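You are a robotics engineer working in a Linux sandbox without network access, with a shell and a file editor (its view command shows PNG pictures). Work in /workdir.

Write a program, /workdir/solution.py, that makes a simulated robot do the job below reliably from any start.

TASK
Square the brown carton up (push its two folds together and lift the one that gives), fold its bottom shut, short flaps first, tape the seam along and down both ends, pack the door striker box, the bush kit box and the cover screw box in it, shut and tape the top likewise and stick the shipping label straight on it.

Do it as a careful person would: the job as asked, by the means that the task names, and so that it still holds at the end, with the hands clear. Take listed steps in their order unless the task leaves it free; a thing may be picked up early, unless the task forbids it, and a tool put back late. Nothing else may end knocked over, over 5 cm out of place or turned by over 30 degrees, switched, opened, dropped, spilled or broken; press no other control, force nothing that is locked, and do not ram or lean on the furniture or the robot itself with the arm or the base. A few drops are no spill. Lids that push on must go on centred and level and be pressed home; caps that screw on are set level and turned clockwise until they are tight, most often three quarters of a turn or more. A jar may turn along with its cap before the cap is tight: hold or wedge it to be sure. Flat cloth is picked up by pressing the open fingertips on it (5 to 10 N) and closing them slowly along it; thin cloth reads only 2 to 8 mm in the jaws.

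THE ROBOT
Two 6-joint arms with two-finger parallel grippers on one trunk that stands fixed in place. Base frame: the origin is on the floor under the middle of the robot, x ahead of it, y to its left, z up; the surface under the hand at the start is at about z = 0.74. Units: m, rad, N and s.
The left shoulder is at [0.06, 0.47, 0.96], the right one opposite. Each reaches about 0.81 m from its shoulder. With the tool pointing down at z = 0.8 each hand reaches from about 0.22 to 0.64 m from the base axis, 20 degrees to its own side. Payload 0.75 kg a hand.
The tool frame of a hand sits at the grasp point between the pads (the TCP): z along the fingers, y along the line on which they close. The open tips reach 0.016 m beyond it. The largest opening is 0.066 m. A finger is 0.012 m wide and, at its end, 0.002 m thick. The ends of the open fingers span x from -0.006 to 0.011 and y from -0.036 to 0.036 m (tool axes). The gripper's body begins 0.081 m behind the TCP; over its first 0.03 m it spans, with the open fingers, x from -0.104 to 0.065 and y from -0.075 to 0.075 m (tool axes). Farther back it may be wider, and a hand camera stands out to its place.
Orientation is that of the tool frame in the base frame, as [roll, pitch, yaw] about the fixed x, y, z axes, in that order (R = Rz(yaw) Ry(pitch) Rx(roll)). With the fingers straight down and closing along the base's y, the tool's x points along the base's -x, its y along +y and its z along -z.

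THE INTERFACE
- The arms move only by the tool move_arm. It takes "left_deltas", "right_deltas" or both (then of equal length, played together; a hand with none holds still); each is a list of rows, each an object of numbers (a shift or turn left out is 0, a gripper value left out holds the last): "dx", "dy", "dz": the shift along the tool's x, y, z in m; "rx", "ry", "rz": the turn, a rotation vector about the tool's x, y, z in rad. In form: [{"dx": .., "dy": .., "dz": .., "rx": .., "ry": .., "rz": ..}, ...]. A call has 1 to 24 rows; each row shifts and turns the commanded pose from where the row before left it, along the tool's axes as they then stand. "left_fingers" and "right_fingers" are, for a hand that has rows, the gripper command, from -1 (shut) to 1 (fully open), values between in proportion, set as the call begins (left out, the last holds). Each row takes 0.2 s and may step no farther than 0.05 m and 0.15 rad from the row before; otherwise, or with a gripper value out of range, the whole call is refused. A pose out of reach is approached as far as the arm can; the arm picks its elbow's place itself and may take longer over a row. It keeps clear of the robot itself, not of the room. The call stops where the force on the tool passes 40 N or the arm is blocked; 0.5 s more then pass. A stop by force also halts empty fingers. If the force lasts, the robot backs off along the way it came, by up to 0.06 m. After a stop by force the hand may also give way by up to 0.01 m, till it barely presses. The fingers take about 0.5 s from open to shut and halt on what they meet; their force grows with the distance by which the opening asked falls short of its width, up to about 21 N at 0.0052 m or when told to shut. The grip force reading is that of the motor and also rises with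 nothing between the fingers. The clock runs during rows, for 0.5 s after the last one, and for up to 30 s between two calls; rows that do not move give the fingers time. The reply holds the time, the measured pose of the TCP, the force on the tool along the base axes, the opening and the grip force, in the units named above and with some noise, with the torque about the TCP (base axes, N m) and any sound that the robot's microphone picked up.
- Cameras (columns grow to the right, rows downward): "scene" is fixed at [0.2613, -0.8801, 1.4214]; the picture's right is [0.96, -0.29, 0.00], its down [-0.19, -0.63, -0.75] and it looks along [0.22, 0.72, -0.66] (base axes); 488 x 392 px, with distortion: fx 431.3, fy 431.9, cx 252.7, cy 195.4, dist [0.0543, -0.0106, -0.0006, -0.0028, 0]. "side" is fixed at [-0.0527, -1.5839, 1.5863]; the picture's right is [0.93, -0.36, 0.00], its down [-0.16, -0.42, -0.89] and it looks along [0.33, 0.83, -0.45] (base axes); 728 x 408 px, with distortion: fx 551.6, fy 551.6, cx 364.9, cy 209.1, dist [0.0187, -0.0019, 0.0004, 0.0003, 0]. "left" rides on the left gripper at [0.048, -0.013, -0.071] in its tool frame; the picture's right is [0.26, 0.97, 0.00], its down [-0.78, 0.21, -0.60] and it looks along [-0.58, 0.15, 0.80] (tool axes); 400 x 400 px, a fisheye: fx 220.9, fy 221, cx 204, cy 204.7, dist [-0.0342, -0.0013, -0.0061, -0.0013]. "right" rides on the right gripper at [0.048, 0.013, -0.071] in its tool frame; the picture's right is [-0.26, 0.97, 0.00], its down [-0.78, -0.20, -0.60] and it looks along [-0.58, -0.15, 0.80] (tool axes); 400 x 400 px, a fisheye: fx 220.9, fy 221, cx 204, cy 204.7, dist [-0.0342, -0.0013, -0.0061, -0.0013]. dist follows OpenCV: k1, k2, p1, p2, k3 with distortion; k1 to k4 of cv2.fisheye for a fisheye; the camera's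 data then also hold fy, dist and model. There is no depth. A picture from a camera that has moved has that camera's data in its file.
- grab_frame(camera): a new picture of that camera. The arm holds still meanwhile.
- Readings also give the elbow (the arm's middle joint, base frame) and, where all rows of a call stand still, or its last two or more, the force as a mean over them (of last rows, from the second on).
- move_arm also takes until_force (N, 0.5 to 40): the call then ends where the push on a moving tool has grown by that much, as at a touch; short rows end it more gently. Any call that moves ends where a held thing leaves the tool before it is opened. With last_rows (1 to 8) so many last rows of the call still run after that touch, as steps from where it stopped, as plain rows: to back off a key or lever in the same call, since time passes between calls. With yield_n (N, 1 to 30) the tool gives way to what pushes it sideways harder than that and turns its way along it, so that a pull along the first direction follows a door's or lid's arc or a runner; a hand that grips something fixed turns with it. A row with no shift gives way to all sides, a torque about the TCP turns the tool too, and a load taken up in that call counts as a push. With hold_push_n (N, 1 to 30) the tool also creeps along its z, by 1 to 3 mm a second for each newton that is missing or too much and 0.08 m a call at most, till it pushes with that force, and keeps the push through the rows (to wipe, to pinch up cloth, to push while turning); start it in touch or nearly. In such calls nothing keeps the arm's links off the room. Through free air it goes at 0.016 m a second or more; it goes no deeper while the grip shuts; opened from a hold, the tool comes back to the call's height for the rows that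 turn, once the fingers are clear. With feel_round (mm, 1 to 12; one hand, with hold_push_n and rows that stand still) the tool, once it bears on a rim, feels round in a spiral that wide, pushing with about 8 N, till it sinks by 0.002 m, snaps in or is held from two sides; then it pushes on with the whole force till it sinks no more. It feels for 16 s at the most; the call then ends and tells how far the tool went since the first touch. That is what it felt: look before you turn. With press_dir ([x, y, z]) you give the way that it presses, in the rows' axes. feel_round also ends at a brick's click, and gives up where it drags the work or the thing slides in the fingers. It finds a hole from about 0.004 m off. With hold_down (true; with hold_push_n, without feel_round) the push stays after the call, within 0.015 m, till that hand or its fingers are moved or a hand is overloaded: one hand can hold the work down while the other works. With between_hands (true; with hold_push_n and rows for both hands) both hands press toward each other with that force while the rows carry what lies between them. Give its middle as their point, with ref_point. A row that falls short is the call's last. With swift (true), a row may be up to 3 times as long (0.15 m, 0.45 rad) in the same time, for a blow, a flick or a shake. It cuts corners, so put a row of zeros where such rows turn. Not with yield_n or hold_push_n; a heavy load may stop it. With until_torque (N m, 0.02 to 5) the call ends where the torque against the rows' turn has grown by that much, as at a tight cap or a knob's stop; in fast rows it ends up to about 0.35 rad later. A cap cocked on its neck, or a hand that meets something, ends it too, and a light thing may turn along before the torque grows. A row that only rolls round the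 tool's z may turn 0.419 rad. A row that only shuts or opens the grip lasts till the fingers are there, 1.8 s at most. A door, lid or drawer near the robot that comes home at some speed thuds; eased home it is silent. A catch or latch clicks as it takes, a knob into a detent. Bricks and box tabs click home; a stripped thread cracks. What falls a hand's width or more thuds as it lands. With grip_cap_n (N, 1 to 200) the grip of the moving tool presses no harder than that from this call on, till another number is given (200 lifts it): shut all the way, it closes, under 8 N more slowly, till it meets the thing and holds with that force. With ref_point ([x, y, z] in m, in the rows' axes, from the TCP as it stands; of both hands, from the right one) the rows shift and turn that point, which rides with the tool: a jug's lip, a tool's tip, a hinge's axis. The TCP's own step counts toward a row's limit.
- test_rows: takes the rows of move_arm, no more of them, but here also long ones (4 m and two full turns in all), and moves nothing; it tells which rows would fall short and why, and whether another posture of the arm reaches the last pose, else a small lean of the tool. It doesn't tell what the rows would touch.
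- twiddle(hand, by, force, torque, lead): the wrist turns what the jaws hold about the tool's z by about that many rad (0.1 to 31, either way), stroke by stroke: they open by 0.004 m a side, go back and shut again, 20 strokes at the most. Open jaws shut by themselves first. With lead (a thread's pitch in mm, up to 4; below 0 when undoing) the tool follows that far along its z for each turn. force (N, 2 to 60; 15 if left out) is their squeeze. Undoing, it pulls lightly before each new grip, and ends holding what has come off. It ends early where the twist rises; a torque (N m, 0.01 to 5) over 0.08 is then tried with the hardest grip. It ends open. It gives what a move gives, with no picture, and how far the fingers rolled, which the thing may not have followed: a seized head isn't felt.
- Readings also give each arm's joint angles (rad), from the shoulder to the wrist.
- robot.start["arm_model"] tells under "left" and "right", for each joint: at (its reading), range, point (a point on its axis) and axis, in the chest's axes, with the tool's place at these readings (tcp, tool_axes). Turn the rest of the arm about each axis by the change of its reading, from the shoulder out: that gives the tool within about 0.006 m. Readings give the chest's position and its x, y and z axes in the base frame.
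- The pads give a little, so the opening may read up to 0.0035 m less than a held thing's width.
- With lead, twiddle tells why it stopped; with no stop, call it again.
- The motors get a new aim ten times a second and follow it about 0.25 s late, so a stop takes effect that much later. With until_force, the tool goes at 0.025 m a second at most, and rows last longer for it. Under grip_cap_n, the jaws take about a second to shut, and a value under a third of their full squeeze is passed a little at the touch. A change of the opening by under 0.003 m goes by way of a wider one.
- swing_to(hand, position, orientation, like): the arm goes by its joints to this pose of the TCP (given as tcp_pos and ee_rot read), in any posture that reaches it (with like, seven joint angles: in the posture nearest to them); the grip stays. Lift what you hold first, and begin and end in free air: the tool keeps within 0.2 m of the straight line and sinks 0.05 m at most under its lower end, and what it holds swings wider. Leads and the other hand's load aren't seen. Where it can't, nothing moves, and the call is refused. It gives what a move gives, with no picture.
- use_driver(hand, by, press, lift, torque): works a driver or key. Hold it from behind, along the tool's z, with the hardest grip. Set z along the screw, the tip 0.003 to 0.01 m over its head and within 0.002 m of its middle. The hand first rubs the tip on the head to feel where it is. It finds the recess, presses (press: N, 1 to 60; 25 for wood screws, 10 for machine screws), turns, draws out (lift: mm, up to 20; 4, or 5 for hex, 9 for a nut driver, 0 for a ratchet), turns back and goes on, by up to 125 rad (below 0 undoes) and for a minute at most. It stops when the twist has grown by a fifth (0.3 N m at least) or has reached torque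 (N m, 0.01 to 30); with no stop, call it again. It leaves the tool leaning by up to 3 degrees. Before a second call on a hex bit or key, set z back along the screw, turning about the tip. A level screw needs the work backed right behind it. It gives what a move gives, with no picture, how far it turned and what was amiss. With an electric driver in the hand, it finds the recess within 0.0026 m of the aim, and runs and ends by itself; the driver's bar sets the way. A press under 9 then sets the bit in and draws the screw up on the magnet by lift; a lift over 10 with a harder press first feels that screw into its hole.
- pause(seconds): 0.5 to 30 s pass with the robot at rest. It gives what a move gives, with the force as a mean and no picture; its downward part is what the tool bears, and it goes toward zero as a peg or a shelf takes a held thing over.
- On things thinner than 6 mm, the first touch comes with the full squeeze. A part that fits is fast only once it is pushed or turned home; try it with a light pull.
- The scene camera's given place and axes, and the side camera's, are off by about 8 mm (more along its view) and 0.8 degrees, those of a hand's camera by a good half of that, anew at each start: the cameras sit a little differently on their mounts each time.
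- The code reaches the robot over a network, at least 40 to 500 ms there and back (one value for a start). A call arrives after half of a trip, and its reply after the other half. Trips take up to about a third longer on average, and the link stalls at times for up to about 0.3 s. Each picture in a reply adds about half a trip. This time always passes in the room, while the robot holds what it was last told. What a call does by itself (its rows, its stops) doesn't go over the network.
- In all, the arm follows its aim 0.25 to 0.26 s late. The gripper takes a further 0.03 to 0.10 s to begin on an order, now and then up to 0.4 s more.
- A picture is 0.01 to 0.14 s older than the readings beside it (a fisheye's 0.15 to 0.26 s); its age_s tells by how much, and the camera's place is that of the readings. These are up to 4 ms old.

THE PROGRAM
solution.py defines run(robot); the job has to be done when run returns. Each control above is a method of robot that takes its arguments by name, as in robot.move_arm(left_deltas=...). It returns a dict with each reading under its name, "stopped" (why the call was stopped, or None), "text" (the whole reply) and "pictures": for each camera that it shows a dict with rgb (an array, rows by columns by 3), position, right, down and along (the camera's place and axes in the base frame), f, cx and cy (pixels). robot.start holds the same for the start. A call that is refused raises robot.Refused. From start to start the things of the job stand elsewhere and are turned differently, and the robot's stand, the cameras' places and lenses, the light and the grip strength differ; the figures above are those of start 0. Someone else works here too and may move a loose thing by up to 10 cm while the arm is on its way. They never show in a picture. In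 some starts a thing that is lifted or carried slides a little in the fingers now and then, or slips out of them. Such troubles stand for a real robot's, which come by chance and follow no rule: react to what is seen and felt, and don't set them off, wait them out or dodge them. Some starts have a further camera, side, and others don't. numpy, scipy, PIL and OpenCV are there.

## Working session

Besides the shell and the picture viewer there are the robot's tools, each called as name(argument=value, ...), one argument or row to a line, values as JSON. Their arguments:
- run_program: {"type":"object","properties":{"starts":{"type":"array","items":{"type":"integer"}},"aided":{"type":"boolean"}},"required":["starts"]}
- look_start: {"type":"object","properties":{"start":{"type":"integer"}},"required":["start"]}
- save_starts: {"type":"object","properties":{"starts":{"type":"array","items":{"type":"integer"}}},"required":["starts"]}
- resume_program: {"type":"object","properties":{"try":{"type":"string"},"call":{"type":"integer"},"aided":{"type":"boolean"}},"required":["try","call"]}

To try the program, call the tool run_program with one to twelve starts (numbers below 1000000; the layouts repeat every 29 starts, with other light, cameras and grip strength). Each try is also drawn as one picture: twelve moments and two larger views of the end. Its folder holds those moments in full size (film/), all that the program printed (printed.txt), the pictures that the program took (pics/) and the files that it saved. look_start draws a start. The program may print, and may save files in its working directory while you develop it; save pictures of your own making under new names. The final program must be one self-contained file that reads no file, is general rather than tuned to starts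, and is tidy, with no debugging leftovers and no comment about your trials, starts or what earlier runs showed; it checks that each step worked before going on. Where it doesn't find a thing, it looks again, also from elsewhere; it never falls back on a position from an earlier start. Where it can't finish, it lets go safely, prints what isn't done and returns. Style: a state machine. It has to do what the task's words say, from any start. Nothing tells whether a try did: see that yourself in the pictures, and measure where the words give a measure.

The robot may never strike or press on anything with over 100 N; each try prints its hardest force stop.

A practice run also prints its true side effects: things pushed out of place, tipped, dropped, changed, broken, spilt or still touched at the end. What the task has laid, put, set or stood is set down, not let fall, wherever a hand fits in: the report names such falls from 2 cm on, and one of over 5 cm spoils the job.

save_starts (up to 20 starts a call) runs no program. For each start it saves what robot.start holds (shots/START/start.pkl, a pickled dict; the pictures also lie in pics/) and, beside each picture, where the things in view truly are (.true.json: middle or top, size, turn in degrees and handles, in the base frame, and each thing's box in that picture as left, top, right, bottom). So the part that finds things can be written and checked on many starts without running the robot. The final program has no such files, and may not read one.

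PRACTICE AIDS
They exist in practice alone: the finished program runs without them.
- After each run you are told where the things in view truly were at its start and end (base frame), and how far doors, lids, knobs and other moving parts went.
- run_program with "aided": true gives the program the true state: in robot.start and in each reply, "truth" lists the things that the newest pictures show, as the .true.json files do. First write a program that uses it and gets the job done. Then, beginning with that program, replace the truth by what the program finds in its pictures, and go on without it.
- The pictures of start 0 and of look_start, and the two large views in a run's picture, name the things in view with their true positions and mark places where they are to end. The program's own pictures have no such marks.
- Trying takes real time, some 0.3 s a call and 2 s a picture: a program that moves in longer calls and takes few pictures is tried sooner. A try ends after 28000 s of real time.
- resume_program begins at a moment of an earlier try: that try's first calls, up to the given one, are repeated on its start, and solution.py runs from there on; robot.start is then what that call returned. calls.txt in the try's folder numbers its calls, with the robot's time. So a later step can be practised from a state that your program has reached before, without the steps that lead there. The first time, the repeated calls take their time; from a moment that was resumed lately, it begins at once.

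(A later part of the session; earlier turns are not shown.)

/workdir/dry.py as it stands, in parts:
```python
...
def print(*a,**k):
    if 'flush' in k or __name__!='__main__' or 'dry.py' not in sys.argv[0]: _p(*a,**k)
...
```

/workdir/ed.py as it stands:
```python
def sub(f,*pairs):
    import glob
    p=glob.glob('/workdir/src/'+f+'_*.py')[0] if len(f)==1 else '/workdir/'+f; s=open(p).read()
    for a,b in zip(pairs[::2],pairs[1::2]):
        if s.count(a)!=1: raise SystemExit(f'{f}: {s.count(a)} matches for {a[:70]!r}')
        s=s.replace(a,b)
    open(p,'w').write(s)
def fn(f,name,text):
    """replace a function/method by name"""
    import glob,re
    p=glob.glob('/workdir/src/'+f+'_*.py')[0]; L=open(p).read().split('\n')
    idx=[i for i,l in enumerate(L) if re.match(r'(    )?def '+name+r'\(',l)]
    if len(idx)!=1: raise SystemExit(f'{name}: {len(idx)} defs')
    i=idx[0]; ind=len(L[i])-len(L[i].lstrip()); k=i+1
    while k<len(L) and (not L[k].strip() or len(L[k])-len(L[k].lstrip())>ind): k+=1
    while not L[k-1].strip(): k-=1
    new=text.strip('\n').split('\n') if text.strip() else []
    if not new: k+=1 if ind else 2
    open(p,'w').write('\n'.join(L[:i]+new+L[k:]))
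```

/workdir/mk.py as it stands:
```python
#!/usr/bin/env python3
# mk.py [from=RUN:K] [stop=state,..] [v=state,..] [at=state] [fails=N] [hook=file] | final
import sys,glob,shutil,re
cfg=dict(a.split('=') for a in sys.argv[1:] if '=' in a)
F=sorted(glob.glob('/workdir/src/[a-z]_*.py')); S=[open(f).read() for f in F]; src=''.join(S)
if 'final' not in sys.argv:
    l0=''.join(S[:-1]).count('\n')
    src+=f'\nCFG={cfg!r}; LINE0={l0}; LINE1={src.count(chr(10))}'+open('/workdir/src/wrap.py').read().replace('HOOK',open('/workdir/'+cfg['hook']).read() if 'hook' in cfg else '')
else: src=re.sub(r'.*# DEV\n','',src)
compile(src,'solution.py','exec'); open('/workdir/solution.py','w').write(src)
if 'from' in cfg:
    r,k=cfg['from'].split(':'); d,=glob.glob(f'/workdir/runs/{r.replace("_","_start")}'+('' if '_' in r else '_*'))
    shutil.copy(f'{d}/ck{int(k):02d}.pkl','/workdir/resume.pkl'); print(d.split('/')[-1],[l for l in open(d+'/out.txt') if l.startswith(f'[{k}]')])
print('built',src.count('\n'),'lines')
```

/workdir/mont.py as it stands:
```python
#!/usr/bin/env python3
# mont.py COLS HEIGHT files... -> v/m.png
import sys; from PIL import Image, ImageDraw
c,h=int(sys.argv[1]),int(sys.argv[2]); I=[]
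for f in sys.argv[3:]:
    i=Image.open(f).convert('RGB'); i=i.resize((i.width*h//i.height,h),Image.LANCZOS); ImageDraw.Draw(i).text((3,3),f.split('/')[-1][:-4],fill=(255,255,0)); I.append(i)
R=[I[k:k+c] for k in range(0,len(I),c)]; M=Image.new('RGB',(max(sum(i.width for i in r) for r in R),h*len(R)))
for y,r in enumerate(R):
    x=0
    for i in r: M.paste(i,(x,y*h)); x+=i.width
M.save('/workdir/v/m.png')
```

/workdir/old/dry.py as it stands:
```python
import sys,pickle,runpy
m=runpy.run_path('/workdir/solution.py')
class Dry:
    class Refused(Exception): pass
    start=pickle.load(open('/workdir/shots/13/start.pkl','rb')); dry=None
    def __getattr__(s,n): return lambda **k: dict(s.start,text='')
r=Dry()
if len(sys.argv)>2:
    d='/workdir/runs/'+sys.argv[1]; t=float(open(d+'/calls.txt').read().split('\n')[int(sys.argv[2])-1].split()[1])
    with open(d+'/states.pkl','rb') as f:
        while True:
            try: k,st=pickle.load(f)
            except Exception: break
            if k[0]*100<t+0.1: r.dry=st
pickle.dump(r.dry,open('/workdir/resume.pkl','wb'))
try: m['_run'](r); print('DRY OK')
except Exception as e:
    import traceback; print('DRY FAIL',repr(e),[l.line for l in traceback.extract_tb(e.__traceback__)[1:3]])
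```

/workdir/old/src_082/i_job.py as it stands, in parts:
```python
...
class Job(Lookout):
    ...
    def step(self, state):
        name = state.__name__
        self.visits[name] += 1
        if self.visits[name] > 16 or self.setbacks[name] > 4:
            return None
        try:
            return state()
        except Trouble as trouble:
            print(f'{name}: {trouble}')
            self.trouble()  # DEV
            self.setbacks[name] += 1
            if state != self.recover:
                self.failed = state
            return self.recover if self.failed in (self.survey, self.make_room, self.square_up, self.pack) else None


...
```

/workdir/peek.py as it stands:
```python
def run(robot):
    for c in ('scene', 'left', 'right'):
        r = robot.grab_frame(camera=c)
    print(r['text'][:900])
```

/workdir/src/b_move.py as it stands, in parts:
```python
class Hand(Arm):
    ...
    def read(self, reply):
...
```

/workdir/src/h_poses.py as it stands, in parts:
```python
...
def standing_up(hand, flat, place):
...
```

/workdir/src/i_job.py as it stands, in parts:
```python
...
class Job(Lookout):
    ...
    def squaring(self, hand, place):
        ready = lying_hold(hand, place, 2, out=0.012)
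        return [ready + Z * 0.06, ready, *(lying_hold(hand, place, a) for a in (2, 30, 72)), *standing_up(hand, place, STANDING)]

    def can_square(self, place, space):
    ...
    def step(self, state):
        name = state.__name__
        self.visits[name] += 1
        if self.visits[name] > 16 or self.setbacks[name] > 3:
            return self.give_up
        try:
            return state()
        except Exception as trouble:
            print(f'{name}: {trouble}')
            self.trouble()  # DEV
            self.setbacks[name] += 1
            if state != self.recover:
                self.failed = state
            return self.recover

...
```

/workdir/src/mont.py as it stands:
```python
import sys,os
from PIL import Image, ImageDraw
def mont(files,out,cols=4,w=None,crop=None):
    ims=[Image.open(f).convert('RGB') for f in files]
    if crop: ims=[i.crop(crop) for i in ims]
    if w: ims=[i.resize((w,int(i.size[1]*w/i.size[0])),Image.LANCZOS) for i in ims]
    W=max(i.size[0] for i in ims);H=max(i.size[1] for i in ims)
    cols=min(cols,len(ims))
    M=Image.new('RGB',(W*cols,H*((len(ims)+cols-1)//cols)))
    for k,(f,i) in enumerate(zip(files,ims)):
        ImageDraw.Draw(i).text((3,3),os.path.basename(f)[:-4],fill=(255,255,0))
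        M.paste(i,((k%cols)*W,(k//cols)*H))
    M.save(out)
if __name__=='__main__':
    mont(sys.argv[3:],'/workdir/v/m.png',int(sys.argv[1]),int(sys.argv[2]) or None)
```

resume_program(
  try="097_start68",
  call=384,
  aided=true,
)

```text
start 68: the program ran to its end; ended at 692 s after 76 calls; force stops 0; side effects: none; picture: runs/109_start68/film.png
truly, at the start (base frame, m): brown carton middle [0.377, -0.143, 0.742], turned -95.0 degrees; door striker box middle [0.345, 0.22, 0.761], turned -132.0 degrees; brown carton inside top [0.333, -0.139, 0.818], turned -95.0 degrees; bush kit box middle [0.414, 0.053, 0.758], turned 33.0 degrees; cover screw box middle [0.561, 0.041, 0.755], turned -4.0 degrees; shipping label middle [0.648, 0.117, 0.815], turned -89.0 degrees; brown carton left wall middle [0.38, -0.108, 0.748], turned to 2.0 degrees (shut 90.0, open 0.0); brown carton left top flap middle [0.465, -0.115, 0.748], turned to 0.0 degrees (shut 90.0, open 0.0); brown carton front top flap middle [0.466, -0.15, 0.742], turned to 0.0 degrees (shut 90.0, open 0.0); brown carton left bottom flap middle [0.295, -0.101, 0.748], turned to 0.0 degrees (shut 90.0, open 0.0); brown carton front bottom flap middle [0.289, -0.136, 0.742], turned to 0.0 degrees (shut 90.0, open 0.0); brown carton back wall middle [0.365, -0.292, 0.751], turned to 178.0 degrees (shut 90.0, open 0.0); brown carton back top flap middle [0.453, -0.3, 0.751], turned to 0.0 degrees (shut 90.0, open 0.0); brown carton back bottom flap middle [0.276, -0.285, 0.751], turned to 0.0 degrees (shut 90.0, open 0.0); brown carton right wall middle [0.362, -0.328, 0.744], turned to 2.0 degrees (shut 90.0, open 0.0); brown carton right top flap middle [0.447, -0.335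, 0.744], turned to -0.0 degrees (shut 90.0, open 0.0)
truly, at the end (base frame, m): brown carton middle [0.444, -0.054, 0.866], turned 121.0 degrees; door striker box middle [0.345, 0.22, 0.761], turned -132.0 degrees; brown carton inside top [0.378, -0.094, 0.911], turned 121.0 degrees; bush kit box middle [0.482, 0.26, 0.758], turned -82.0 degrees; cover screw box middle [0.52, 0.136, 0.755], turned -90.0 degrees; shipping label middle [0.648, 0.117, 0.815], turned -89.0 degrees; brown carton right bottom flap middle [0.337, -0.029, 0.913], turned to 89.8 degrees (shut 90.0, open 0.0); brown carton right wall middle [0.319, 0.004, 0.866], turned to 87.7 degrees (shut 90.0, open 0.0); brown carton left bottom flap middle [0.416, -0.154, 0.913], turned to 89.8 degrees (shut 90.0, open 0.0); brown carton back bottom flap middle [0.342, -0.109, 0.917], turned to 90.1 degrees (shut 90.0, open 0.0); brown carton front bottom flap middle [0.411, -0.074, 0.917], turned to 90.1 degrees (shut 90.0, open 0.0); brown carton left wall middle [0.435, -0.187, 0.866], turned to 87.7 degrees (shut 90.0, open 0.0); brown carton back wall middle [0.31, -0.129, 0.866], turned to 92.3 degrees (shut 90.0, open 0.0); brown carton right top flap middle [0.319, 0.004, 0.782], turned to -0.0 degrees (shut 90.0, open 0.0); brown carton left top flap middle [0.434, -0.187, 0.782], turned to 1.3 degrees (shut 90.0, open 0.0); brown carton back top flap middle [0.31, -0.129, 0.778], turned to -0.1 degrees (shut 90.0, open 0.0)
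truly, parts that move: brown carton left wall turns from 90 (shut) to 0 (open) degrees: 2 at the start, 2 to 87.7 on the way, 87.7 at the end; brown carton left top flap turns from 90 (shut) to 0 (open) degrees: 0 at the start, 0 to 1.3 on the way, 1.3 at the end; brown carton front top flap turns from 90 (shut) to 0 (open) degrees: 0 at the start, 0 to 1.5 on the way, 1.1 at the end; brown carton left bottom flap turns from 90 (shut) to 0 (open) degrees: 0 at the start, 0 to 90 on the way, 89.8 at the end; brown carton front bottom flap turns from 90 (shut) to 0 (open) degrees: 0 at the start, 0 to 90.1 on the way, 90.1 at the end; brown carton back wall turns from 90 (shut) to 0 (open) degrees: 178 at the start, 92.3 to 178 on the way, 92.3 at the end; brown carton back top flap turns from 90 (shut) to 0 (open) degrees: 0 at the start, -0.7 to 0 on the way, -0.1 at the end; brown carton back bottom flap turns from 90 (shut) to 0 (open) degrees: 0 at the start, 0 to 90.3 on the way, 90.1 at the end
```

```bash
cd /workdir && cat runs/109_start68/out.txt | cut -c1-200; grep -v ' t$' runs/109_start68/moves.txt | cut -c1-150 | head -30
```

```text
[23] check_tape #384 t598 r0
  #393 carton True (376,-90) 29.9 op92 (90,90,91,90) | T yaw-60 tilt90 bbf=90.3 fbf=90.1 ftf=1.1 in[0.375,-0.089,0.911] lbf=90 ltf=1.3 lw=87.7 rbf=90 rw=87.7
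   taped 21 53 58
   taped 21 27 30
   taped 21 0 1
  #415 carton True (375,-89) 48.5 op92 (90,90,90,90) | T yaw-42 tilt90 bbf=90.2 fbf=90.1 ftf=1.1 in[0.373,-0.089,0.911] lbf=89.9 ltf=1.3 lw=87.7 rbf=89.9 rw=87.7
  #431 carton True (375,-87) -45.4 op93 (90,90,90,90) | T yaw44 tilt90 bbf=90.2 fbf=90.1 ftf=1.1 in[0.374,-0.091,0.911] lbf=89.9 ltf=1.3 lw=87.7 rbf=89.9 rw=87.7
  #447 carton True (376,-90) 31.1 op91 (90,90,91,90) | T yaw121 tilt90 bbf=90.1 fbf=90.1 in[0.378,-0.094,0.911] lbf=89.8 ltf=1.3 lw=87.7 rbf=89.8 rw=87.7
check_tape: the tape has a gap
   at Trouble [('check_tape', 743)]
  #453 T yaw121 tilt90 bbf=90.1 fbf=90.1 in[0.378,-0.094,0.911] lbf=89.8 ltf=1.3 lw=87.7 rbf=89.8 rw=87.7
[24] trouble #453
[25] recover #453 t685 r67
[26] take_gun #458 t691 r71
  #460 T yaw121 tilt90 bbf=90.1 fbf=90.1 in[0.378,-0.094,0.911] lbf=89.8 ltf=1.3 lw=87.7 rbf=89.8 rw=87.7
END t691 r72 left: 7
  #385 L733 l(411,-29,981)e(3,2,0)F(-9,7,-2)g3.8 
  #386 L734 l(411,-29,981)e(3,2,0)F(3,-2,1)g65.6 
  #400 L422 l(280,77,942)e(-1,1,0)F(2,-2,0)g0.0 r(472,-257,942)e(-1,0,-1)F(-3,-2,0)g0.0 
  #403 L426 l(311,41,898)e(0,1,0)F(-3,4,2)g0.0 r(441,-222,898)e(-2,2,-2)F(1,0,2)g0.0 
  #404 L427 r(441,-222,898)e(-2,2,-2)F(1,2,1)g0.0 s
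  #405 L427 r(441,-222,898)e(-2,0,-2)F(0,1,1)g0.0 s
  #406 L428 l(291,4,898)e(-3,-3,4)F(-3,7,0)g0.0 r(460,-184,898)e(-1,2,3)F(-3,-5,1)g0.0 
  #407 L429 l(284,-3,898)e(-4,-3,2)F(-4,7,1)g0.0 r(466,-177,898)e(-2,2,4)F(-4,-4,0)g0.0 
  #408 L430 l(259,52,948)e(-1,-1,0)F(2,-4,0)g0.0 r(491,-232,948)e(1,-5,1)F(0,0,-3)g0.0 
  #416 L422 l(304,51,1023)e(0,-1,0)F(-3,2,-1)g0.0 r(441,-238,1032)e(-1,0,-2)F(6,1,0)g0.0 
  #419 L426 l(439,1,898)e(1,-1,4)F(-4,4,1)g0.0 r(311,-180,898)e(-2,0,-3)F(-2,-3,1)g0.0 
  #420 L427 l(439,1,898)e(0,0,-1)F(-6,6,-1)g0.0 r(311,-180,898)e(0,2,-1)F(-1,-2,0)g0.0 s
  #421 L427 r(311,-180,898)e(1,2,0)F(0,1,-1)g0.0 s
  #422 L428 l(337,-6,898)e(-5,-2,-4)F(2,-2,-1)g0.0 r(413,-174,898)e(-4,2,2)F(-3,-6,0)g0.0 
  #423 L429 l(310,-26,898)e(-4,-2,-2)F(-3,6,1)g0.0 r(440,-154,898)e(-3,2,3)F(-4,-6,1)g0.0 
  #424 L430 l(285,29,948)e(-2,0,-5)F(2,-5,-1)g0.0 r(465,-209,948)e(0,-3,0)F(0,0,-4)g0.0 
  #432 L422 l(304,51,1023)e(0,-2,1)F(0,-1,-2)g0.0 r(441,-238,1032)e(0,0,0)F(0,0,-2)g0.0 
  #435 L426 l(469,24,898)e(0,0,3)F(1,0,2)g0.0 r(281,-199,898)e(-1,-1,-3)F(-3,-3,1)g0.0 
  #436 L427 l(469,24,898)e(-2,0,-6)F(-8,6,0)g0.0 r(281,-199,898)e(-1,1,-1)F(-3,-3,0)g0.0 s
  #437 L427 l(469,24,898)e(0,0,-6)F(1,-1,-1)g0.0 r(281,-199,898)e(-2,2,0)F(-2,-1,0)g0.0 s
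  #438 L428 l(352,36,898)e(1,-2,3)F(4,1,-2)g0.0 r(398,-215,898)e(-1,1,3)F(-4,-7,1)g0.0 
  #439 L429 l(315,22,898)e(-3,-4,2)F(1,0,-1)g0.0 r(435,-202,898)e(1,2,5)F(-3,-5,0)g0.0 
  #440 L430 l(299,80,948)e(1,-2,4)F(2,-4,-1)g0.0 r(451,-260,948)e(0,1,3)F(0,0,-4)g0.0 
  #454 L905 l(314,67,1014)e(-1,-2,4)F(1,-1,-2)g0.0 r(358,-251,1032)e(-1,-1,-2)F(3,1,0)g0.0 
  #455 L251 l(314,67,1014)e(-1,-2,4)F(0,-1,-2)g20.0 
  #456 L251 r(358,-251,1032)e(-1,-1,-2)F(5,1,0)g20.0 
  #457 L908 l(308,95,1069)e(-1,-1,0)F(1,0,-3)g20.0 r(357,-275,1090)e(-1,0,-2)F(0,0,-3)g20.0 
  #458 L909 l(308,95,1069)e(0,0,2)F(-1,0,-3)g65.6 r(357,-275,1090)e(-1,-1,-1)F(0,0,-2)g65.6 
```

```bash
cd /workdir && export OMP_NUM_THREADS=1 OPENBLAS_NUM_THREADS=1 && python3 - <<'E'
from ed import *
sub('i',"self.setbacks[name] > 3","self.setbacks[name] > 4")
E
python3 dry.py 27 25 11 | tail -4; ./mk.py fails=8 limit=3000
```

```text
27 FAIL make_room NameError("name 'STANDING' is not defined") ['return [ready + Z * 0.06, ready, *(lying_hold(hand, place, a) for a in']  t119 p21 cpu6
25 FAIL make_room NameError("name 'STANDING' is not defined") ['return [ready + Z * 0.06, ready, *(lying_hold(hand, place, a) for a in']  t128 p21 cpu7
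11 FAIL make_room NameError("name 'STANDING' is not defined") ['return [ready + Z * 0.06, ready, *(lying_hold(hand, place, a) for a in']  t127 p21 cpu8
built 2609 lines
```

```bash
cd /workdir && export OMP_NUM_THREADS=1 OPENBLAS_NUM_THREADS=1 && python3 - <<'E'
from ed import *
sub('i',"*standing_up(hand, place, STANDING)]","\n                *standing_up(hand, place, self.standing_place)]")
sub('i',"(2, 30, 72)), \n","(2, 30, 72)),\n")
E
grep -n STANDING src/[a-z]_*.py; cat > lint.py <<'E'
#!/usr/bin/env python3
# undefined / unused names in the final build
import ast,builtins,re,sys,glob
src=re.sub(r'.*# DEV\n','',''.join(open(f).read() for f in sorted(glob.glob('/workdir/src/[a-z]_*.py')))); T=ast.parse(src)
st={n.id for n in ast.walk(T) if isinstance(n,ast.Name) and not isinstance(n.ctx,ast.Load)}|{n.name for n in ast.walk(T) if isinstance(n,(ast.FunctionDef,ast.ClassDef))}|{(a.asname or a.name) for n in ast.walk(T) if isinstance(n,(ast.Import,ast.ImportFrom)) for a in n.names}|{n.name for n in ast.walk(T) if isinstance(n,ast.ExceptHandler)}
args={n.arg for n in ast.walk(T) if isinstance(n,ast.arg)}
ld={n.id for n in ast.walk(T) if isinstance(n,ast.Name) and isinstance(n.ctx,ast.Load)}; al={n.attr for n in ast.walk(T) if isinstance(n,ast.Attribute) and isinstance(n.ctx,ast.Load)}; as_={n.attr for n in ast.walk(T) if isinstance(n,ast.Attribute) and not isinstance(n.ctx,ast.Load)}
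print('undefined',ld-st-args-set(dir(builtins))); print('unused',st-ld-al-{None}); print('unread attrs',as_-al)
print('unknown self attrs',{n.attr for n in ast.walk(T) if isinstance(n,ast.Attribute) and isinstance(n.value,ast.Name) and n.value.id=='self'}-as_-st)
for f in ast.walk(T):
    if isinstance(f,ast.FunctionDef):
        N=[n for n in ast.walk(f) if isinstance(n,ast.Name)]; u=({n.id for n in N if isinstance(n.ctx,ast.Store)}|{a.arg for a in f.args.args})-{n.id for n in N if isinstance(n.ctx,ast.Load)}-{'self','_'}
        if u: print('unused local',f.name,u)
print('long',[(i+1,len(l)) for i,l in enumerate(src.split('\n')) if len(l)>140],'trailing',[i+1 for i,l in enumerate(src.split('\n')) if l!=l.rstrip()])
E
chmod +x lint.py; ./lint.py; python3 dry.py 27 25 11 | tail -4; ./mk.py fails=8 limit=3000
```

```text
undefined set()
unused {'_', '__matmul__', 'wrap', '__sub__', '__add__', '__call__'}
unread attrs {'force', 'errors'}
unknown self attrs {'items'}
unused local passing_places {'_zone'}
long [(1460, 141), (2423, 147)] trailing []
27 OK park-ld, park-rb, park-lb, push-f-lr(96,24) t976 p95 cpu24
25 OK park-lb, park-ld, push-f-lr(48,13) t940 p94 cpu23
11 OK park-ld, push-f-lr(25,10), push-f-lr(23,10) t969 p95 cpu34
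built 2610 lines
```

run_program(
  starts=[123,143,68,122,126,92,172,170,156,157,171,150],
  aided=true,
)

```text
start 123: the program ran to its end; ended at 1480 s after 921 calls; force stops 0; side effects: none; picture: runs/110_start123/film.png
truly, at the start (base frame, m): brown carton middle [0.511, -0.05, 0.742], turned -91.0 degrees; door striker box middle [0.326, 0.18, 0.761], turned 179.0 degrees; brown carton inside top [0.467, -0.049, 0.818], turned -91.0 degrees; bush kit box middle [0.449, 0.121, 0.758], turned 2.0 degrees; cover screw box middle [0.612, 0.145, 0.755], turned -166.0 degrees; shipping label middle [0.541, 0.253, 0.815], turned -77.0 degrees; brown carton back bottom flap middle [0.42, -0.198, 0.751], turned to 0.0 degrees (shut 90.0, open 0.0); brown carton front bottom flap middle [0.423, -0.048, 0.742], turned to 0.0 degrees (shut 90.0, open 0.0); brown carton left bottom flap middle [0.427, -0.013, 0.748], turned to 0.0 degrees (shut 90.0, open 0.0); brown carton right bottom flap middle [0.423, -0.233, 0.744], turned to -0.0 degrees (shut 90.0, open 0.0); brown carton back wall middle [0.508, -0.2, 0.751], turned to 178.0 degrees (shut 90.0, open 0.0); brown carton left wall middle [0.512, -0.015, 0.748], turned to 2.0 degrees (shut 90.0, open 0.0); brown carton right wall middle [0.508, -0.235, 0.744], turned to 2.0 degrees (shut 90.0, open 0.0); label feeder middle [0.573, 0.261, 0.777], turned -77.0 degrees; brown carton back top flap middle [0.597, -0.201, 0.751], turned to 0.0 degrees (shut 90.0, open 0.0); brown carton front top flap middle [0.6, -0.051, 0.742], turned to 0.0 degrees (shut 90.0, open 0.0)
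truly, at the end (base frame, m): brown carton middle [0.301, -0.126, 0.792], turned 120.0 degrees; shipping label middle [0.397, -0.065, 0.845], turned -152.0 degrees; brown carton left top flap middle [0.402, -0.15, 0.839], turned to 89.8 degrees (shut 90.0, open 0.0); brown carton front top flap middle [0.334, -0.107, 0.843], turned to 89.8 degrees (shut 90.0, open 0.0); brown carton left wall middle [0.422, -0.182, 0.792], turned to 88.2 degrees (shut 90.0, open 0.0); red tape gun middle [0.483, -0.416, 0.769], turned 10.0 degrees; brown carton back top flap middle [0.398, -0.064, 0.843], turned to 90.1 degrees (shut 90.0, open 0.0)
truly, parts that move: brown carton back bottom flap turns from 90 (shut) to 0 (open) degrees: 0 at the start, -0.5 to 90.3 on the way, 89.9 at the end; brown carton front bottom flap turns from 90 (shut) to 0 (open) degrees: 0 at the start, 0 to 90.3 on the way, 90 at the end; brown carton left bottom flap turns from 90 (shut) to 0 (open) degrees: 0 at the start, 0 to 127.1 on the way, 89.7 at the end; brown carton right bottom flap turns from 90 (shut) to 0 (open) degrees: -0 at the start, -0 to 125.9 on the way, 89.7 at the end; brown carton back wall turns from 90 (shut) to 0 (open) degrees: 178 at the start, 50.3 to 178 on the way, 91.8 at the end; brown carton left wall turns from 90 (shut) to 0 (open) degrees: 2 at the start, 2 to 129.7 on the way, 88.2 at the end; brown carton right wall turns from 90 (shut) to 0 (open) degrees: 2 at the start, 2 to 129.7 on the way, 88.2 at the end; brown carton back top flap turns from 90 (shut) to 0 (open) degrees: 0 at the start, -1.6 to 90.3 on the way, 90.1 at the end

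start 143: the program ran to its end; ended at 1225 s after 805 calls; force stops 0; side effects: bush kit box was let fall 2 cm into its place; picture: runs/110_start143/film.png
truly, at the start (base frame, m): brown carton middle [0.449, -0.287, 0.742], turned -114.0 degrees; door striker box middle [0.333, -0.015, 0.761], turned -105.0 degrees; brown carton inside top [0.408, -0.269, 0.818], turned -114.0 degrees; bush kit box middle [0.61, -0.121, 0.758], turned 70.0 degrees; cover screw box middle [0.531, 0.181, 0.755], turned 19.0 degrees; shipping label middle [0.504, 0.021, 0.815], turned -73.0 degrees; brown carton left bottom flap middle [0.385, -0.221, 0.748], turned to 0.0 degrees (shut 90.0, open 0.0); brown carton front bottom flap middle [0.367, -0.251, 0.742], turned to 0.0 degrees (shut 90.0, open 0.0); brown carton back bottom flap middle [0.306, -0.388, 0.751], turned to 0.0 degrees (shut 90.0, open 0.0); brown carton left wall middle [0.463, -0.255, 0.748], turned to 2.0 degrees (shut 90.0, open 0.0); brown carton back wall middle [0.387, -0.424, 0.751], turned to 178.0 degrees (shut 90.0, open 0.0); brown carton right bottom flap middle [0.295, -0.421, 0.744], turned to -0.0 degrees (shut 90.0, open 0.0); brown carton left top flap middle [0.54, -0.29, 0.748], turned to 0.0 degrees (shut 90.0, open 0.0); brown carton front top flap middle [0.53, -0.324, 0.742], turned to 0.0 degrees (shut 90.0, open 0.0); label feeder middle [0.536, 0.031, 0.777], turned -73.0 degrees; brown carton back top flap middle [0.468, -0.461, 0.751], turned to 0.0 degrees (shut 90.0, open 0.0)
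truly, at the end (base frame, m): brown carton middle [0.469, -0.128, 0.792], turned -58.0 degrees; shipping label middle [0.437, -0.149, 0.845], turned -149.0 degrees; brown carton back top flap middle [0.374, -0.194, 0.844], turned to 89.3 degrees (shut 90.0, open 0.0); brown carton right top flap middle [0.444, -0.234, 0.839], turned to 90.0 degrees (shut 90.0, open 0.0); brown carton back wall middle [0.341, -0.214, 0.792], turned to 91.8 degrees (shut 90.0, open 0.0); brown carton front top flap middle [0.437, -0.149, 0.843], turned to 90.3 degrees (shut 90.0, open 0.0); brown carton left top flap middle [0.367, -0.108, 0.839], turned to 90.0 degrees (shut 90.0, open 0.0)
truly, parts that move: brown carton left bottom flap turns from 90 (shut) to 0 (open) degrees: 0 at the start, 0 to 126.7 on the way, 89.7 at the end; brown carton front bottom flap turns from 90 (shut) to 0 (open) degrees: 0 at the start, -1.5 to 90.3 on the way, 90 at the end; brown carton back bottom flap turns from 90 (shut) to 0 (open) degrees: 0 at the start, -1.5 to 90.3 on the way, 90 at the end; brown carton left wall turns from 90 (shut) to 0 (open) degrees: 2 at the start, 2 to 129.5 on the way, 88.2 at the end; brown carton back wall turns from 90 (shut) to 0 (open) degrees: 178 at the start, 50.5 to 178 on the way, 91.8 at the end; brown carton right bottom flap turns from 90 (shut) to 0 (open) degrees: -0 at the start, -0 to 125.9 on the way, 89.7 at the end; brown carton left top flap turns from 90 (shut) to 0 (open) degrees: 0 at the start, 0 to 124.2 on the way, 90 at the end; brown carton front top flap turns from 90 (shut) to 0 (open) degrees: 0 at the start, -0.1 to 90.3 on the way, 90.3 at the end

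start 68: the program ran to its end; ended at 1307 s after 878 calls; force stops 0; side effects: none; picture: runs/110_start68/film.png
truly, at the start (base frame, m): brown carton middle [0.377, -0.143, 0.742], turned -95.0 degrees; door striker box middle [0.345, 0.22, 0.761], turned -132.0 degrees; brown carton inside top [0.333, -0.139, 0.818], turned -95.0 degrees; bush kit box middle [0.414, 0.053, 0.758], turned 33.0 degrees; cover screw box middle [0.561, 0.041, 0.755], turned -4.0 degrees; shipping label middle [0.648, 0.117, 0.815], turned -89.0 degrees; brown carton left wall middle [0.38, -0.108, 0.748], turned to 2.0 degrees (shut 90.0, open 0.0); brown carton left top flap middle [0.465, -0.115, 0.748], turned to 0.0 degrees (shut 90.0, open 0.0); brown carton front top flap middle [0.466, -0.15, 0.742], turned to 0.0 degrees (shut 90.0, open 0.0); brown carton left bottom flap middle [0.295, -0.101, 0.748], turned to 0.0 degrees (shut 90.0, open 0.0); brown carton front bottom flap middle [0.289, -0.136, 0.742], turned to 0.0 degrees (shut 90.0, open 0.0); brown carton back wall middle [0.365, -0.292, 0.751], turned to 178.0 degrees (shut 90.0, open 0.0); brown carton back top flap middle [0.453, -0.3, 0.751], turned to 0.0 degrees (shut 90.0, open 0.0); brown carton back bottom flap middle [0.276, -0.285, 0.751], turned to 0.0 degrees (shut 90.0, open 0.0); brown carton right wall middle [0.362, -0.328, 0.744], turned to 2.0 degrees (shut 90.0, open 0.0); brown carton right top flap middle [0.447, -0.335, 0.744], turned to -0.0 degrees (shut 90.0, open 0.0)
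truly, at the end (base frame, m): brown carton middle [0.347, -0.019, 0.792], turned 30.0 degrees; shipping label middle [0.648, 0.117, 0.815], turned -89.0 degrees; brown carton front top flap middle [0.366, -0.052, 0.843], turned to 90.2 degrees (shut 90.0, open 0.0); brown carton left top flap middle [0.323, -0.12, 0.839], turned to 89.9 degrees (shut 90.0, open 0.0); brown carton back top flap middle [0.409, -0.117, 0.843], turned to 89.7 degrees (shut 90.0, open 0.0); brown carton left wall middle [0.291, -0.14, 0.792], turned to 87.7 degrees (shut 90.0, open 0.0); brown carton right top flap middle [0.452, -0.049, 0.839], turned to 89.9 degrees (shut 90.0, open 0.0); brown carton back wall middle [0.428, -0.15, 0.792], turned to 92.3 degrees (shut 90.0, open 0.0); brown carton right wall middle [0.485, -0.029, 0.792], turned to 87.7 degrees (shut 90.0, open 0.0)
truly, parts that move: brown carton left wall turns from 90 (shut) to 0 (open) degrees: 2 at the start, 2 to 129.8 on the way, 87.7 at the end; brown carton left top flap turns from 90 (shut) to 0 (open) degrees: 0 at the start, 0 to 124 on the way, 89.9 at the end; brown carton front top flap turns from 90 (shut) to 0 (open) degrees: 0 at the start, -0.7 to 90.3 on the way, 90.2 at the end; brown carton left bottom flap turns from 90 (shut) to 0 (open) degrees: 0 at the start, 0 to 126.8 on the way, 89.7 at the end; brown carton front bottom flap turns from 90 (shut) to 0 (open) degrees: 0 at the start, -1.5 to 90.3 on the way, 90 at the end; brown carton back wall turns from 90 (shut) to 0 (open) degrees: 178 at the start, 50.2 to 178 on the way, 92.3 at the end; brown carton back top flap turns from 90 (shut) to 0 (open) degrees: 0 at the start, -0.8 to 90.3 on the way, 89.7 at the end; brown carton back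 bottom flap turns from 90 (shut) to 0 (open) degrees: 0 at the start, -1.4 to 90.3 on the way, 90 at the end

start 122: the program ran to its end; ended at 1074 s after 707 calls; force stops 0; side effects: none; picture: runs/110_start122/film.png
truly, at the start (base frame, m): brown carton middle [0.44, -0.125, 0.742], turned -90.0 degrees; door striker box middle [0.448, 0.115, 0.761], turned -111.0 degrees; brown carton inside top [0.395, -0.125, 0.818], turned -90.0 degrees; bush kit box middle [0.497, 0.229, 0.758], turned 11.0 degrees; cover screw box middle [0.334, 0.223, 0.755], turned -104.0 degrees; shipping label middle [0.588, 0.13, 0.815], turned -90.0 degrees; brown carton front bottom flap middle [0.351, -0.125, 0.742], turned to 0.0 degrees (shut 90.0, open 0.0); brown carton left bottom flap middle [0.355, -0.09, 0.748], turned to 0.0 degrees (shut 90.0, open 0.0); brown carton left wall middle [0.44, -0.09, 0.748], turned to 2.0 degrees (shut 90.0, open 0.0); brown carton back bottom flap middle [0.351, -0.275, 0.751], turned to 0.0 degrees (shut 90.0, open 0.0); brown carton back wall middle [0.44, -0.275, 0.751], turned to 178.0 degrees (shut 90.0, open 0.0); brown carton right bottom flap middle [0.355, -0.31, 0.744], turned to -0.0 degrees (shut 90.0, open 0.0); brown carton right wall middle [0.44, -0.31, 0.744], turned to 2.0 degrees (shut 90.0, open 0.0); brown carton front top flap middle [0.529, -0.125, 0.742], turned to 0.0 degrees (shut 90.0, open 0.0); brown carton left top flap middle [0.525, -0.09, 0.748], turned to 0.0 degrees (shut 90.0, open 0.0); brown carton back top flap middle [0.529, -0.275, 0.751], turned to 0.0 degrees (shut 90.0, open 0.0)
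truly, at the end (base frame, m): brown carton middle [0.439, -0.045, 0.792], turned -62.0 degrees; door striker box middle [0.412, -0.137, 0.768], turned 26.0 degrees; brown carton inside top [0.372, -0.081, 0.748], turned -62.0 degrees; cover screw box middle [0.403, -0.068, 0.758], turned 29.0 degrees; shipping label middle [0.409, -0.064, 0.845], turned -153.0 degrees; brown carton right top flap middle [0.407, -0.148, 0.839], turned to 89.9 degrees (shut 90.0, open 0.0); brown carton back top flap middle [0.339, -0.102, 0.843], turned to 89.6 degrees (shut 90.0, open 0.0); brown carton right wall middle [0.426, -0.181, 0.792], turned to 88.7 degrees (shut 90.0, open 0.0); brown carton back wall middle [0.306, -0.121, 0.792], turned to 91.3 degrees (shut 90.0, open 0.0); red tape gun middle [0.487, -0.515, 0.769], turned 9.0 degrees; brown carton front top flap middle [0.406, -0.063, 0.843], turned to 90.2 degrees (shut 90.0, open 0.0)
truly, parts that move: brown carton front bottom flap turns from 90 (shut) to 0 (open) degrees: 0 at the start, -0.4 to 90.3 on the way, 90 at the end; brown carton left bottom flap turns from 90 (shut) to 0 (open) degrees: 0 at the start, 0 to 126.6 on the way, 89.7 at the end; brown carton left wall turns from 90 (shut) to 0 (open) degrees: 2 at the start, 2 to 128.9 on the way, 88.7 at the end; brown carton back bottom flap turns from 90 (shut) to 0 (open) degrees: 0 at the start, -0.2 to 90.3 on the way, 90 at the end; brown carton back wall turns from 90 (shut) to 0 (open) degrees: 178 at the start, 51.1 to 178 on the way, 91.3 at the end; brown carton right bottom flap turns from 90 (shut) to 0 (open) degrees: -0 at the start, -0 to 127.7 on the way, 89.7 at the end; brown carton right wall turns from 90 (shut) to 0 (open) degrees: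 2 at the start, 2 to 128.9 on the way, 88.7 at the end; brown carton front top flap turns from 90 (shut) to 0 (open) degrees: 0 at the start, 0 to 90.2 on the way, 90.2 at the end

start 126: the program ran to its end; ended at 1000 s after 640 calls; force stops 0; side effects: none; picture: runs/110_start126/film.png
truly, at the start (base frame, m): brown carton middle [0.377, -0.143, 0.742], turned -95.0 degrees; door striker box middle [0.345, 0.22, 0.761], turned -132.0 degrees; brown carton inside top [0.333, -0.139, 0.818], turned -95.0 degrees; bush kit box middle [0.414, 0.053, 0.758], turned 33.0 degrees; cover screw box middle [0.561, 0.041, 0.755], turned -4.0 degrees; shipping label middle [0.648, 0.117, 0.815], turned -89.0 degrees; brown carton left wall middle [0.38, -0.108, 0.748], turned to 2.0 degrees (shut 90.0, open 0.0); brown carton left top flap middle [0.465, -0.115, 0.748], turned to 0.0 degrees (shut 90.0, open 0.0); brown carton front top flap middle [0.466, -0.15, 0.742], turned to 0.0 degrees (shut 90.0, open 0.0); brown carton left bottom flap middle [0.295, -0.101, 0.748], turned to 0.0 degrees (shut 90.0, open 0.0); brown carton front bottom flap middle [0.289, -0.136, 0.742], turned to 0.0 degrees (shut 90.0, open 0.0); brown carton back wall middle [0.365, -0.292, 0.751], turned to 178.0 degrees (shut 90.0, open 0.0); brown carton back top flap middle [0.453, -0.3, 0.751], turned to 0.0 degrees (shut 90.0, open 0.0); brown carton back bottom flap middle [0.276, -0.285, 0.751], turned to 0.0 degrees (shut 90.0, open 0.0); brown carton right wall middle [0.362, -0.328, 0.744], turned to 2.0 degrees (shut 90.0, open 0.0); brown carton right top flap middle [0.447, -0.335, 0.744], turned to -0.0 degrees (shut 90.0, open 0.0)
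truly, at the end (base frame, m): brown carton middle [0.433, -0.049, 0.792], turned -55.0 degrees; door striker box middle [0.415, -0.138, 0.768], turned 32.0 degrees; brown carton inside top [0.37, -0.093, 0.748], turned -55.0 degrees; bush kit box middle [0.358, -0.021, 0.765], turned 34.0 degrees; cover screw box middle [0.403, -0.077, 0.758], turned 34.0 degrees; shipping label middle [0.403, -0.069, 0.845], turned -147.0 degrees; brown carton back top flap middle [0.337, -0.114, 0.843], turned to 89.8 degrees (shut 90.0, open 0.0); brown carton right top flap middle [0.411, -0.153, 0.839], turned to 90.0 degrees (shut 90.0, open 0.0); brown carton back wall middle [0.306, -0.136, 0.792], turned to 89.7 degrees (shut 90.0, open 0.0); brown carton right wall middle [0.433, -0.185, 0.792], turned to 90.3 degrees (shut 90.0, open 0.0); brown carton front top flap middle [0.401, -0.071, 0.843], turned to 90.3 degrees (shut 90.0, open 0.0); red tape gun middle [0.482, -0.517, 0.769], turned 10.0 degrees; brown carton left top flap middle [0.327, -0.032, 0.839], turned to 90.0 degrees (shut 90.0, open 0.0)
truly, parts that move: brown carton left wall turns from 90 (shut) to 0 (open) degrees: 2 at the start, 2 to 129.7 on the way, 90.3 at the end; brown carton left top flap turns from 90 (shut) to 0 (open) degrees: 0 at the start, 0 to 123.9 on the way, 90 at the end; brown carton front top flap turns from 90 (shut) to 0 (open) degrees: 0 at the start, -1.5 to 90.3 on the way, 90.3 at the end; brown carton left bottom flap turns from 90 (shut) to 0 (open) degrees: 0 at the start, 0 to 125.1 on the way, 89.7 at the end; brown carton front bottom flap turns from 90 (shut) to 0 (open) degrees: 0 at the start, 0 to 90.3 on the way, 90 at the end; brown carton back wall turns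 from 90 (shut) to 0 (open) degrees: 178 at the start, 50.3 to 178 on the way, 89.7 at the end; brown carton back top flap turns from 90 (shut) to 0 (open) degrees: 0 at the start, -0.4 to 90.3 on the way, 89.8 at the end; brown carton back bottom flap turns from 90 (shut) to 0 (open) degrees: 0 at the start, 0 to 90.3 on the way, 90 at the end

start 92: the program ran to its end; ended at 1258 s after 758 calls; force stops 0; side effects: none; picture: runs/110_start92/film.png
truly, at the start (base frame, m): brown carton middle [0.409, -0.189, 0.742], turned -38.0 degrees; door striker box middle [0.411, 0.091, 0.761], turned 72.0 degrees; brown carton inside top [0.382, -0.224, 0.818], turned -38.0 degrees; bush kit box middle [0.529, -0.011, 0.758], turned 60.0 degrees; cover screw box middle [0.308, 0.203, 0.755], turned -159.0 degrees; shipping label middle [0.61, 0.164, 0.815], turned -61.0 degrees; brown carton back bottom flap middle [0.473, -0.351, 0.751], turned to 0.0 degrees (shut 90.0, open 0.0); brown carton front bottom flap middle [0.355, -0.259, 0.742], turned to 0.0 degrees (shut 90.0, open 0.0); brown carton left bottom flap middle [0.329, -0.234, 0.748], turned to 0.0 degrees (shut 90.0, open 0.0); brown carton back wall middle [0.527, -0.281, 0.751], turned to 178.0 degrees (shut 90.0, open 0.0); brown carton left top flap middle [0.434, -0.1, 0.748], turned to 0.0 degrees (shut 90.0, open 0.0); brown carton left wall middle [0.382, -0.167, 0.748], turned to 2.0 degrees (shut 90.0, open 0.0); brown carton right bottom flap middle [0.503, -0.37, 0.744], turned to -0.0 degrees (shut 90.0, open 0.0); brown carton front top flap middle [0.464, -0.119, 0.742], turned to 0.0 degrees (shut 90.0, open 0.0); brown carton back top flap middle [0.582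, -0.211, 0.751], turned to 0.0 degrees (shut 90.0, open 0.0); red tape gun middle [0.484, -0.516, 0.769], turned 10.0 degrees
truly, at the end (base frame, m): brown carton middle [0.435, -0.046, 0.792], turned -57.0 degrees; door striker box middle [0.41, -0.139, 0.768], turned 34.0 degrees; brown carton inside top [0.37, -0.088, 0.748], turned -57.0 degrees; shipping label middle [0.404, -0.068, 0.845], turned -149.0 degrees; brown carton right top flap middle [0.411, -0.152, 0.839], turned to 89.8 degrees (shut 90.0, open 0.0); brown carton back top flap middle [0.341, -0.113, 0.843], turned to 89.5 degrees (shut 90.0, open 0.0); brown carton back wall middle [0.309, -0.134, 0.792], turned to 92.0 degrees (shut 90.0, open 0.0); brown carton right wall middle [0.433, -0.183, 0.792], turned to 88.0 degrees (shut 90.0, open 0.0); brown carton front top flap middle [0.403, -0.066, 0.843], turned to 90.1 degrees (shut 90.0, open 0.0); red tape gun middle [0.483, -0.516, 0.769], turned 11.0 degrees
truly, parts that move: brown carton back bottom flap turns from 90 (shut) to 0 (open) degrees: 0 at the start, 0 to 90.3 on the way, 90 at the end; brown carton front bottom flap turns from 90 (shut) to 0 (open) degrees: 0 at the start, 0 to 90.3 on the way, 90 at the end; brown carton left bottom flap turns from 90 (shut) to 0 (open) degrees: 0 at the start, 0 to 126.7 on the way, 89.7 at the end; brown carton back wall turns from 90 (shut) to 0 (open) degrees: 178 at the start, 51.6 to 178 on the way, 92 at the end; brown carton left top flap turns from 90 (shut) to 0 (open) degrees: 0 at the start, 0 to 124 on the way, 89.8 at the end; brown carton left wall turns from 90 (shut) to 0 (open) degrees: 2 at the start, 2 to 128.4 on the way, 88 at the end; brown carton right bottom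 flap turns from 90 (shut) to 0 (open) degrees: -0 at the start, -0 to 127.1 on the way, 89.7 at the end; brown carton front top flap turns from 90 (shut) to 0 (open) degrees: 0 at the start, -0.3 to 90.1 on the way, 90.1 at the end

start 172: the program ran to its end; ended at 1302 s after 711 calls; force stops 0; side effects: none; picture: runs/110_start172/film.png
truly, at the start (base frame, m): brown carton middle [0.449, -0.287, 0.742], turned -114.0 degrees; door striker box middle [0.333, -0.015, 0.761], turned -105.0 degrees; brown carton inside top [0.408, -0.269, 0.818], turned -114.0 degrees; bush kit box middle [0.61, -0.12, 0.758], turned 70.0 degrees; cover screw box middle [0.531, 0.181, 0.755], turned 19.0 degrees; shipping label middle [0.504, 0.021, 0.815], turned -73.0 degrees; brown carton back wall middle [0.387, -0.424, 0.751], turned to 178.0 degrees (shut 90.0, open 0.0); brown carton left wall middle [0.463, -0.255, 0.748], turned to 2.0 degrees (shut 90.0, open 0.0); brown carton back bottom flap middle [0.306, -0.388, 0.751], turned to 0.0 degrees (shut 90.0, open 0.0); brown carton front bottom flap middle [0.368, -0.251, 0.742], turned to 0.0 degrees (shut 90.0, open 0.0); brown carton left bottom flap middle [0.385, -0.22, 0.748], turned to 0.0 degrees (shut 90.0, open 0.0); brown carton back top flap middle [0.468, -0.46, 0.751], turned to 0.0 degrees (shut 90.0, open 0.0); brown carton front top flap middle [0.53, -0.324, 0.742], turned to 0.0 degrees (shut 90.0, open 0.0); brown carton left top flap middle [0.541, -0.29, 0.748], turned to 0.0 degrees (shut 90.0, open 0.0); label feeder middle [0.536, 0.031, 0.777], turned -73.0 degrees; red tape gun middle [0.484, -0.616, 0.769], turned 10.0 degrees
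truly, at the end (base frame, m): brown carton middle [0.468, -0.128, 0.792], turned -57.0 degrees; door striker box middle [0.444, -0.222, 0.768], turned 33.0 degrees; brown carton inside top [0.403, -0.169, 0.748], turned -57.0 degrees; bush kit box middle [0.392, -0.104, 0.765], turned -147.0 degrees; cover screw box middle [0.43, -0.155, 0.758], turned 32.0 degrees; shipping label middle [0.436, -0.149, 0.845], turned -149.0 degrees; brown carton back top flap middle [0.374, -0.195, 0.843], turned to 89.7 degrees (shut 90.0, open 0.0); brown carton right top flap middle [0.443, -0.234, 0.839], turned to 90.0 degrees (shut 90.0, open 0.0); brown carton back wall middle [0.342, -0.215, 0.792], turned to 92.2 degrees (shut 90.0, open 0.0); brown carton front top flap middle [0.436, -0.149, 0.843], turned to 90.3 degrees (shut 90.0, open 0.0); brown carton left top flap middle [0.366, -0.109, 0.839], turned to 90.0 degrees (shut 90.0, open 0.0); brown carton back bottom flap middle [0.374, -0.195, 0.742], turned to 90.0 degrees (shut 90.0, open 0.0)
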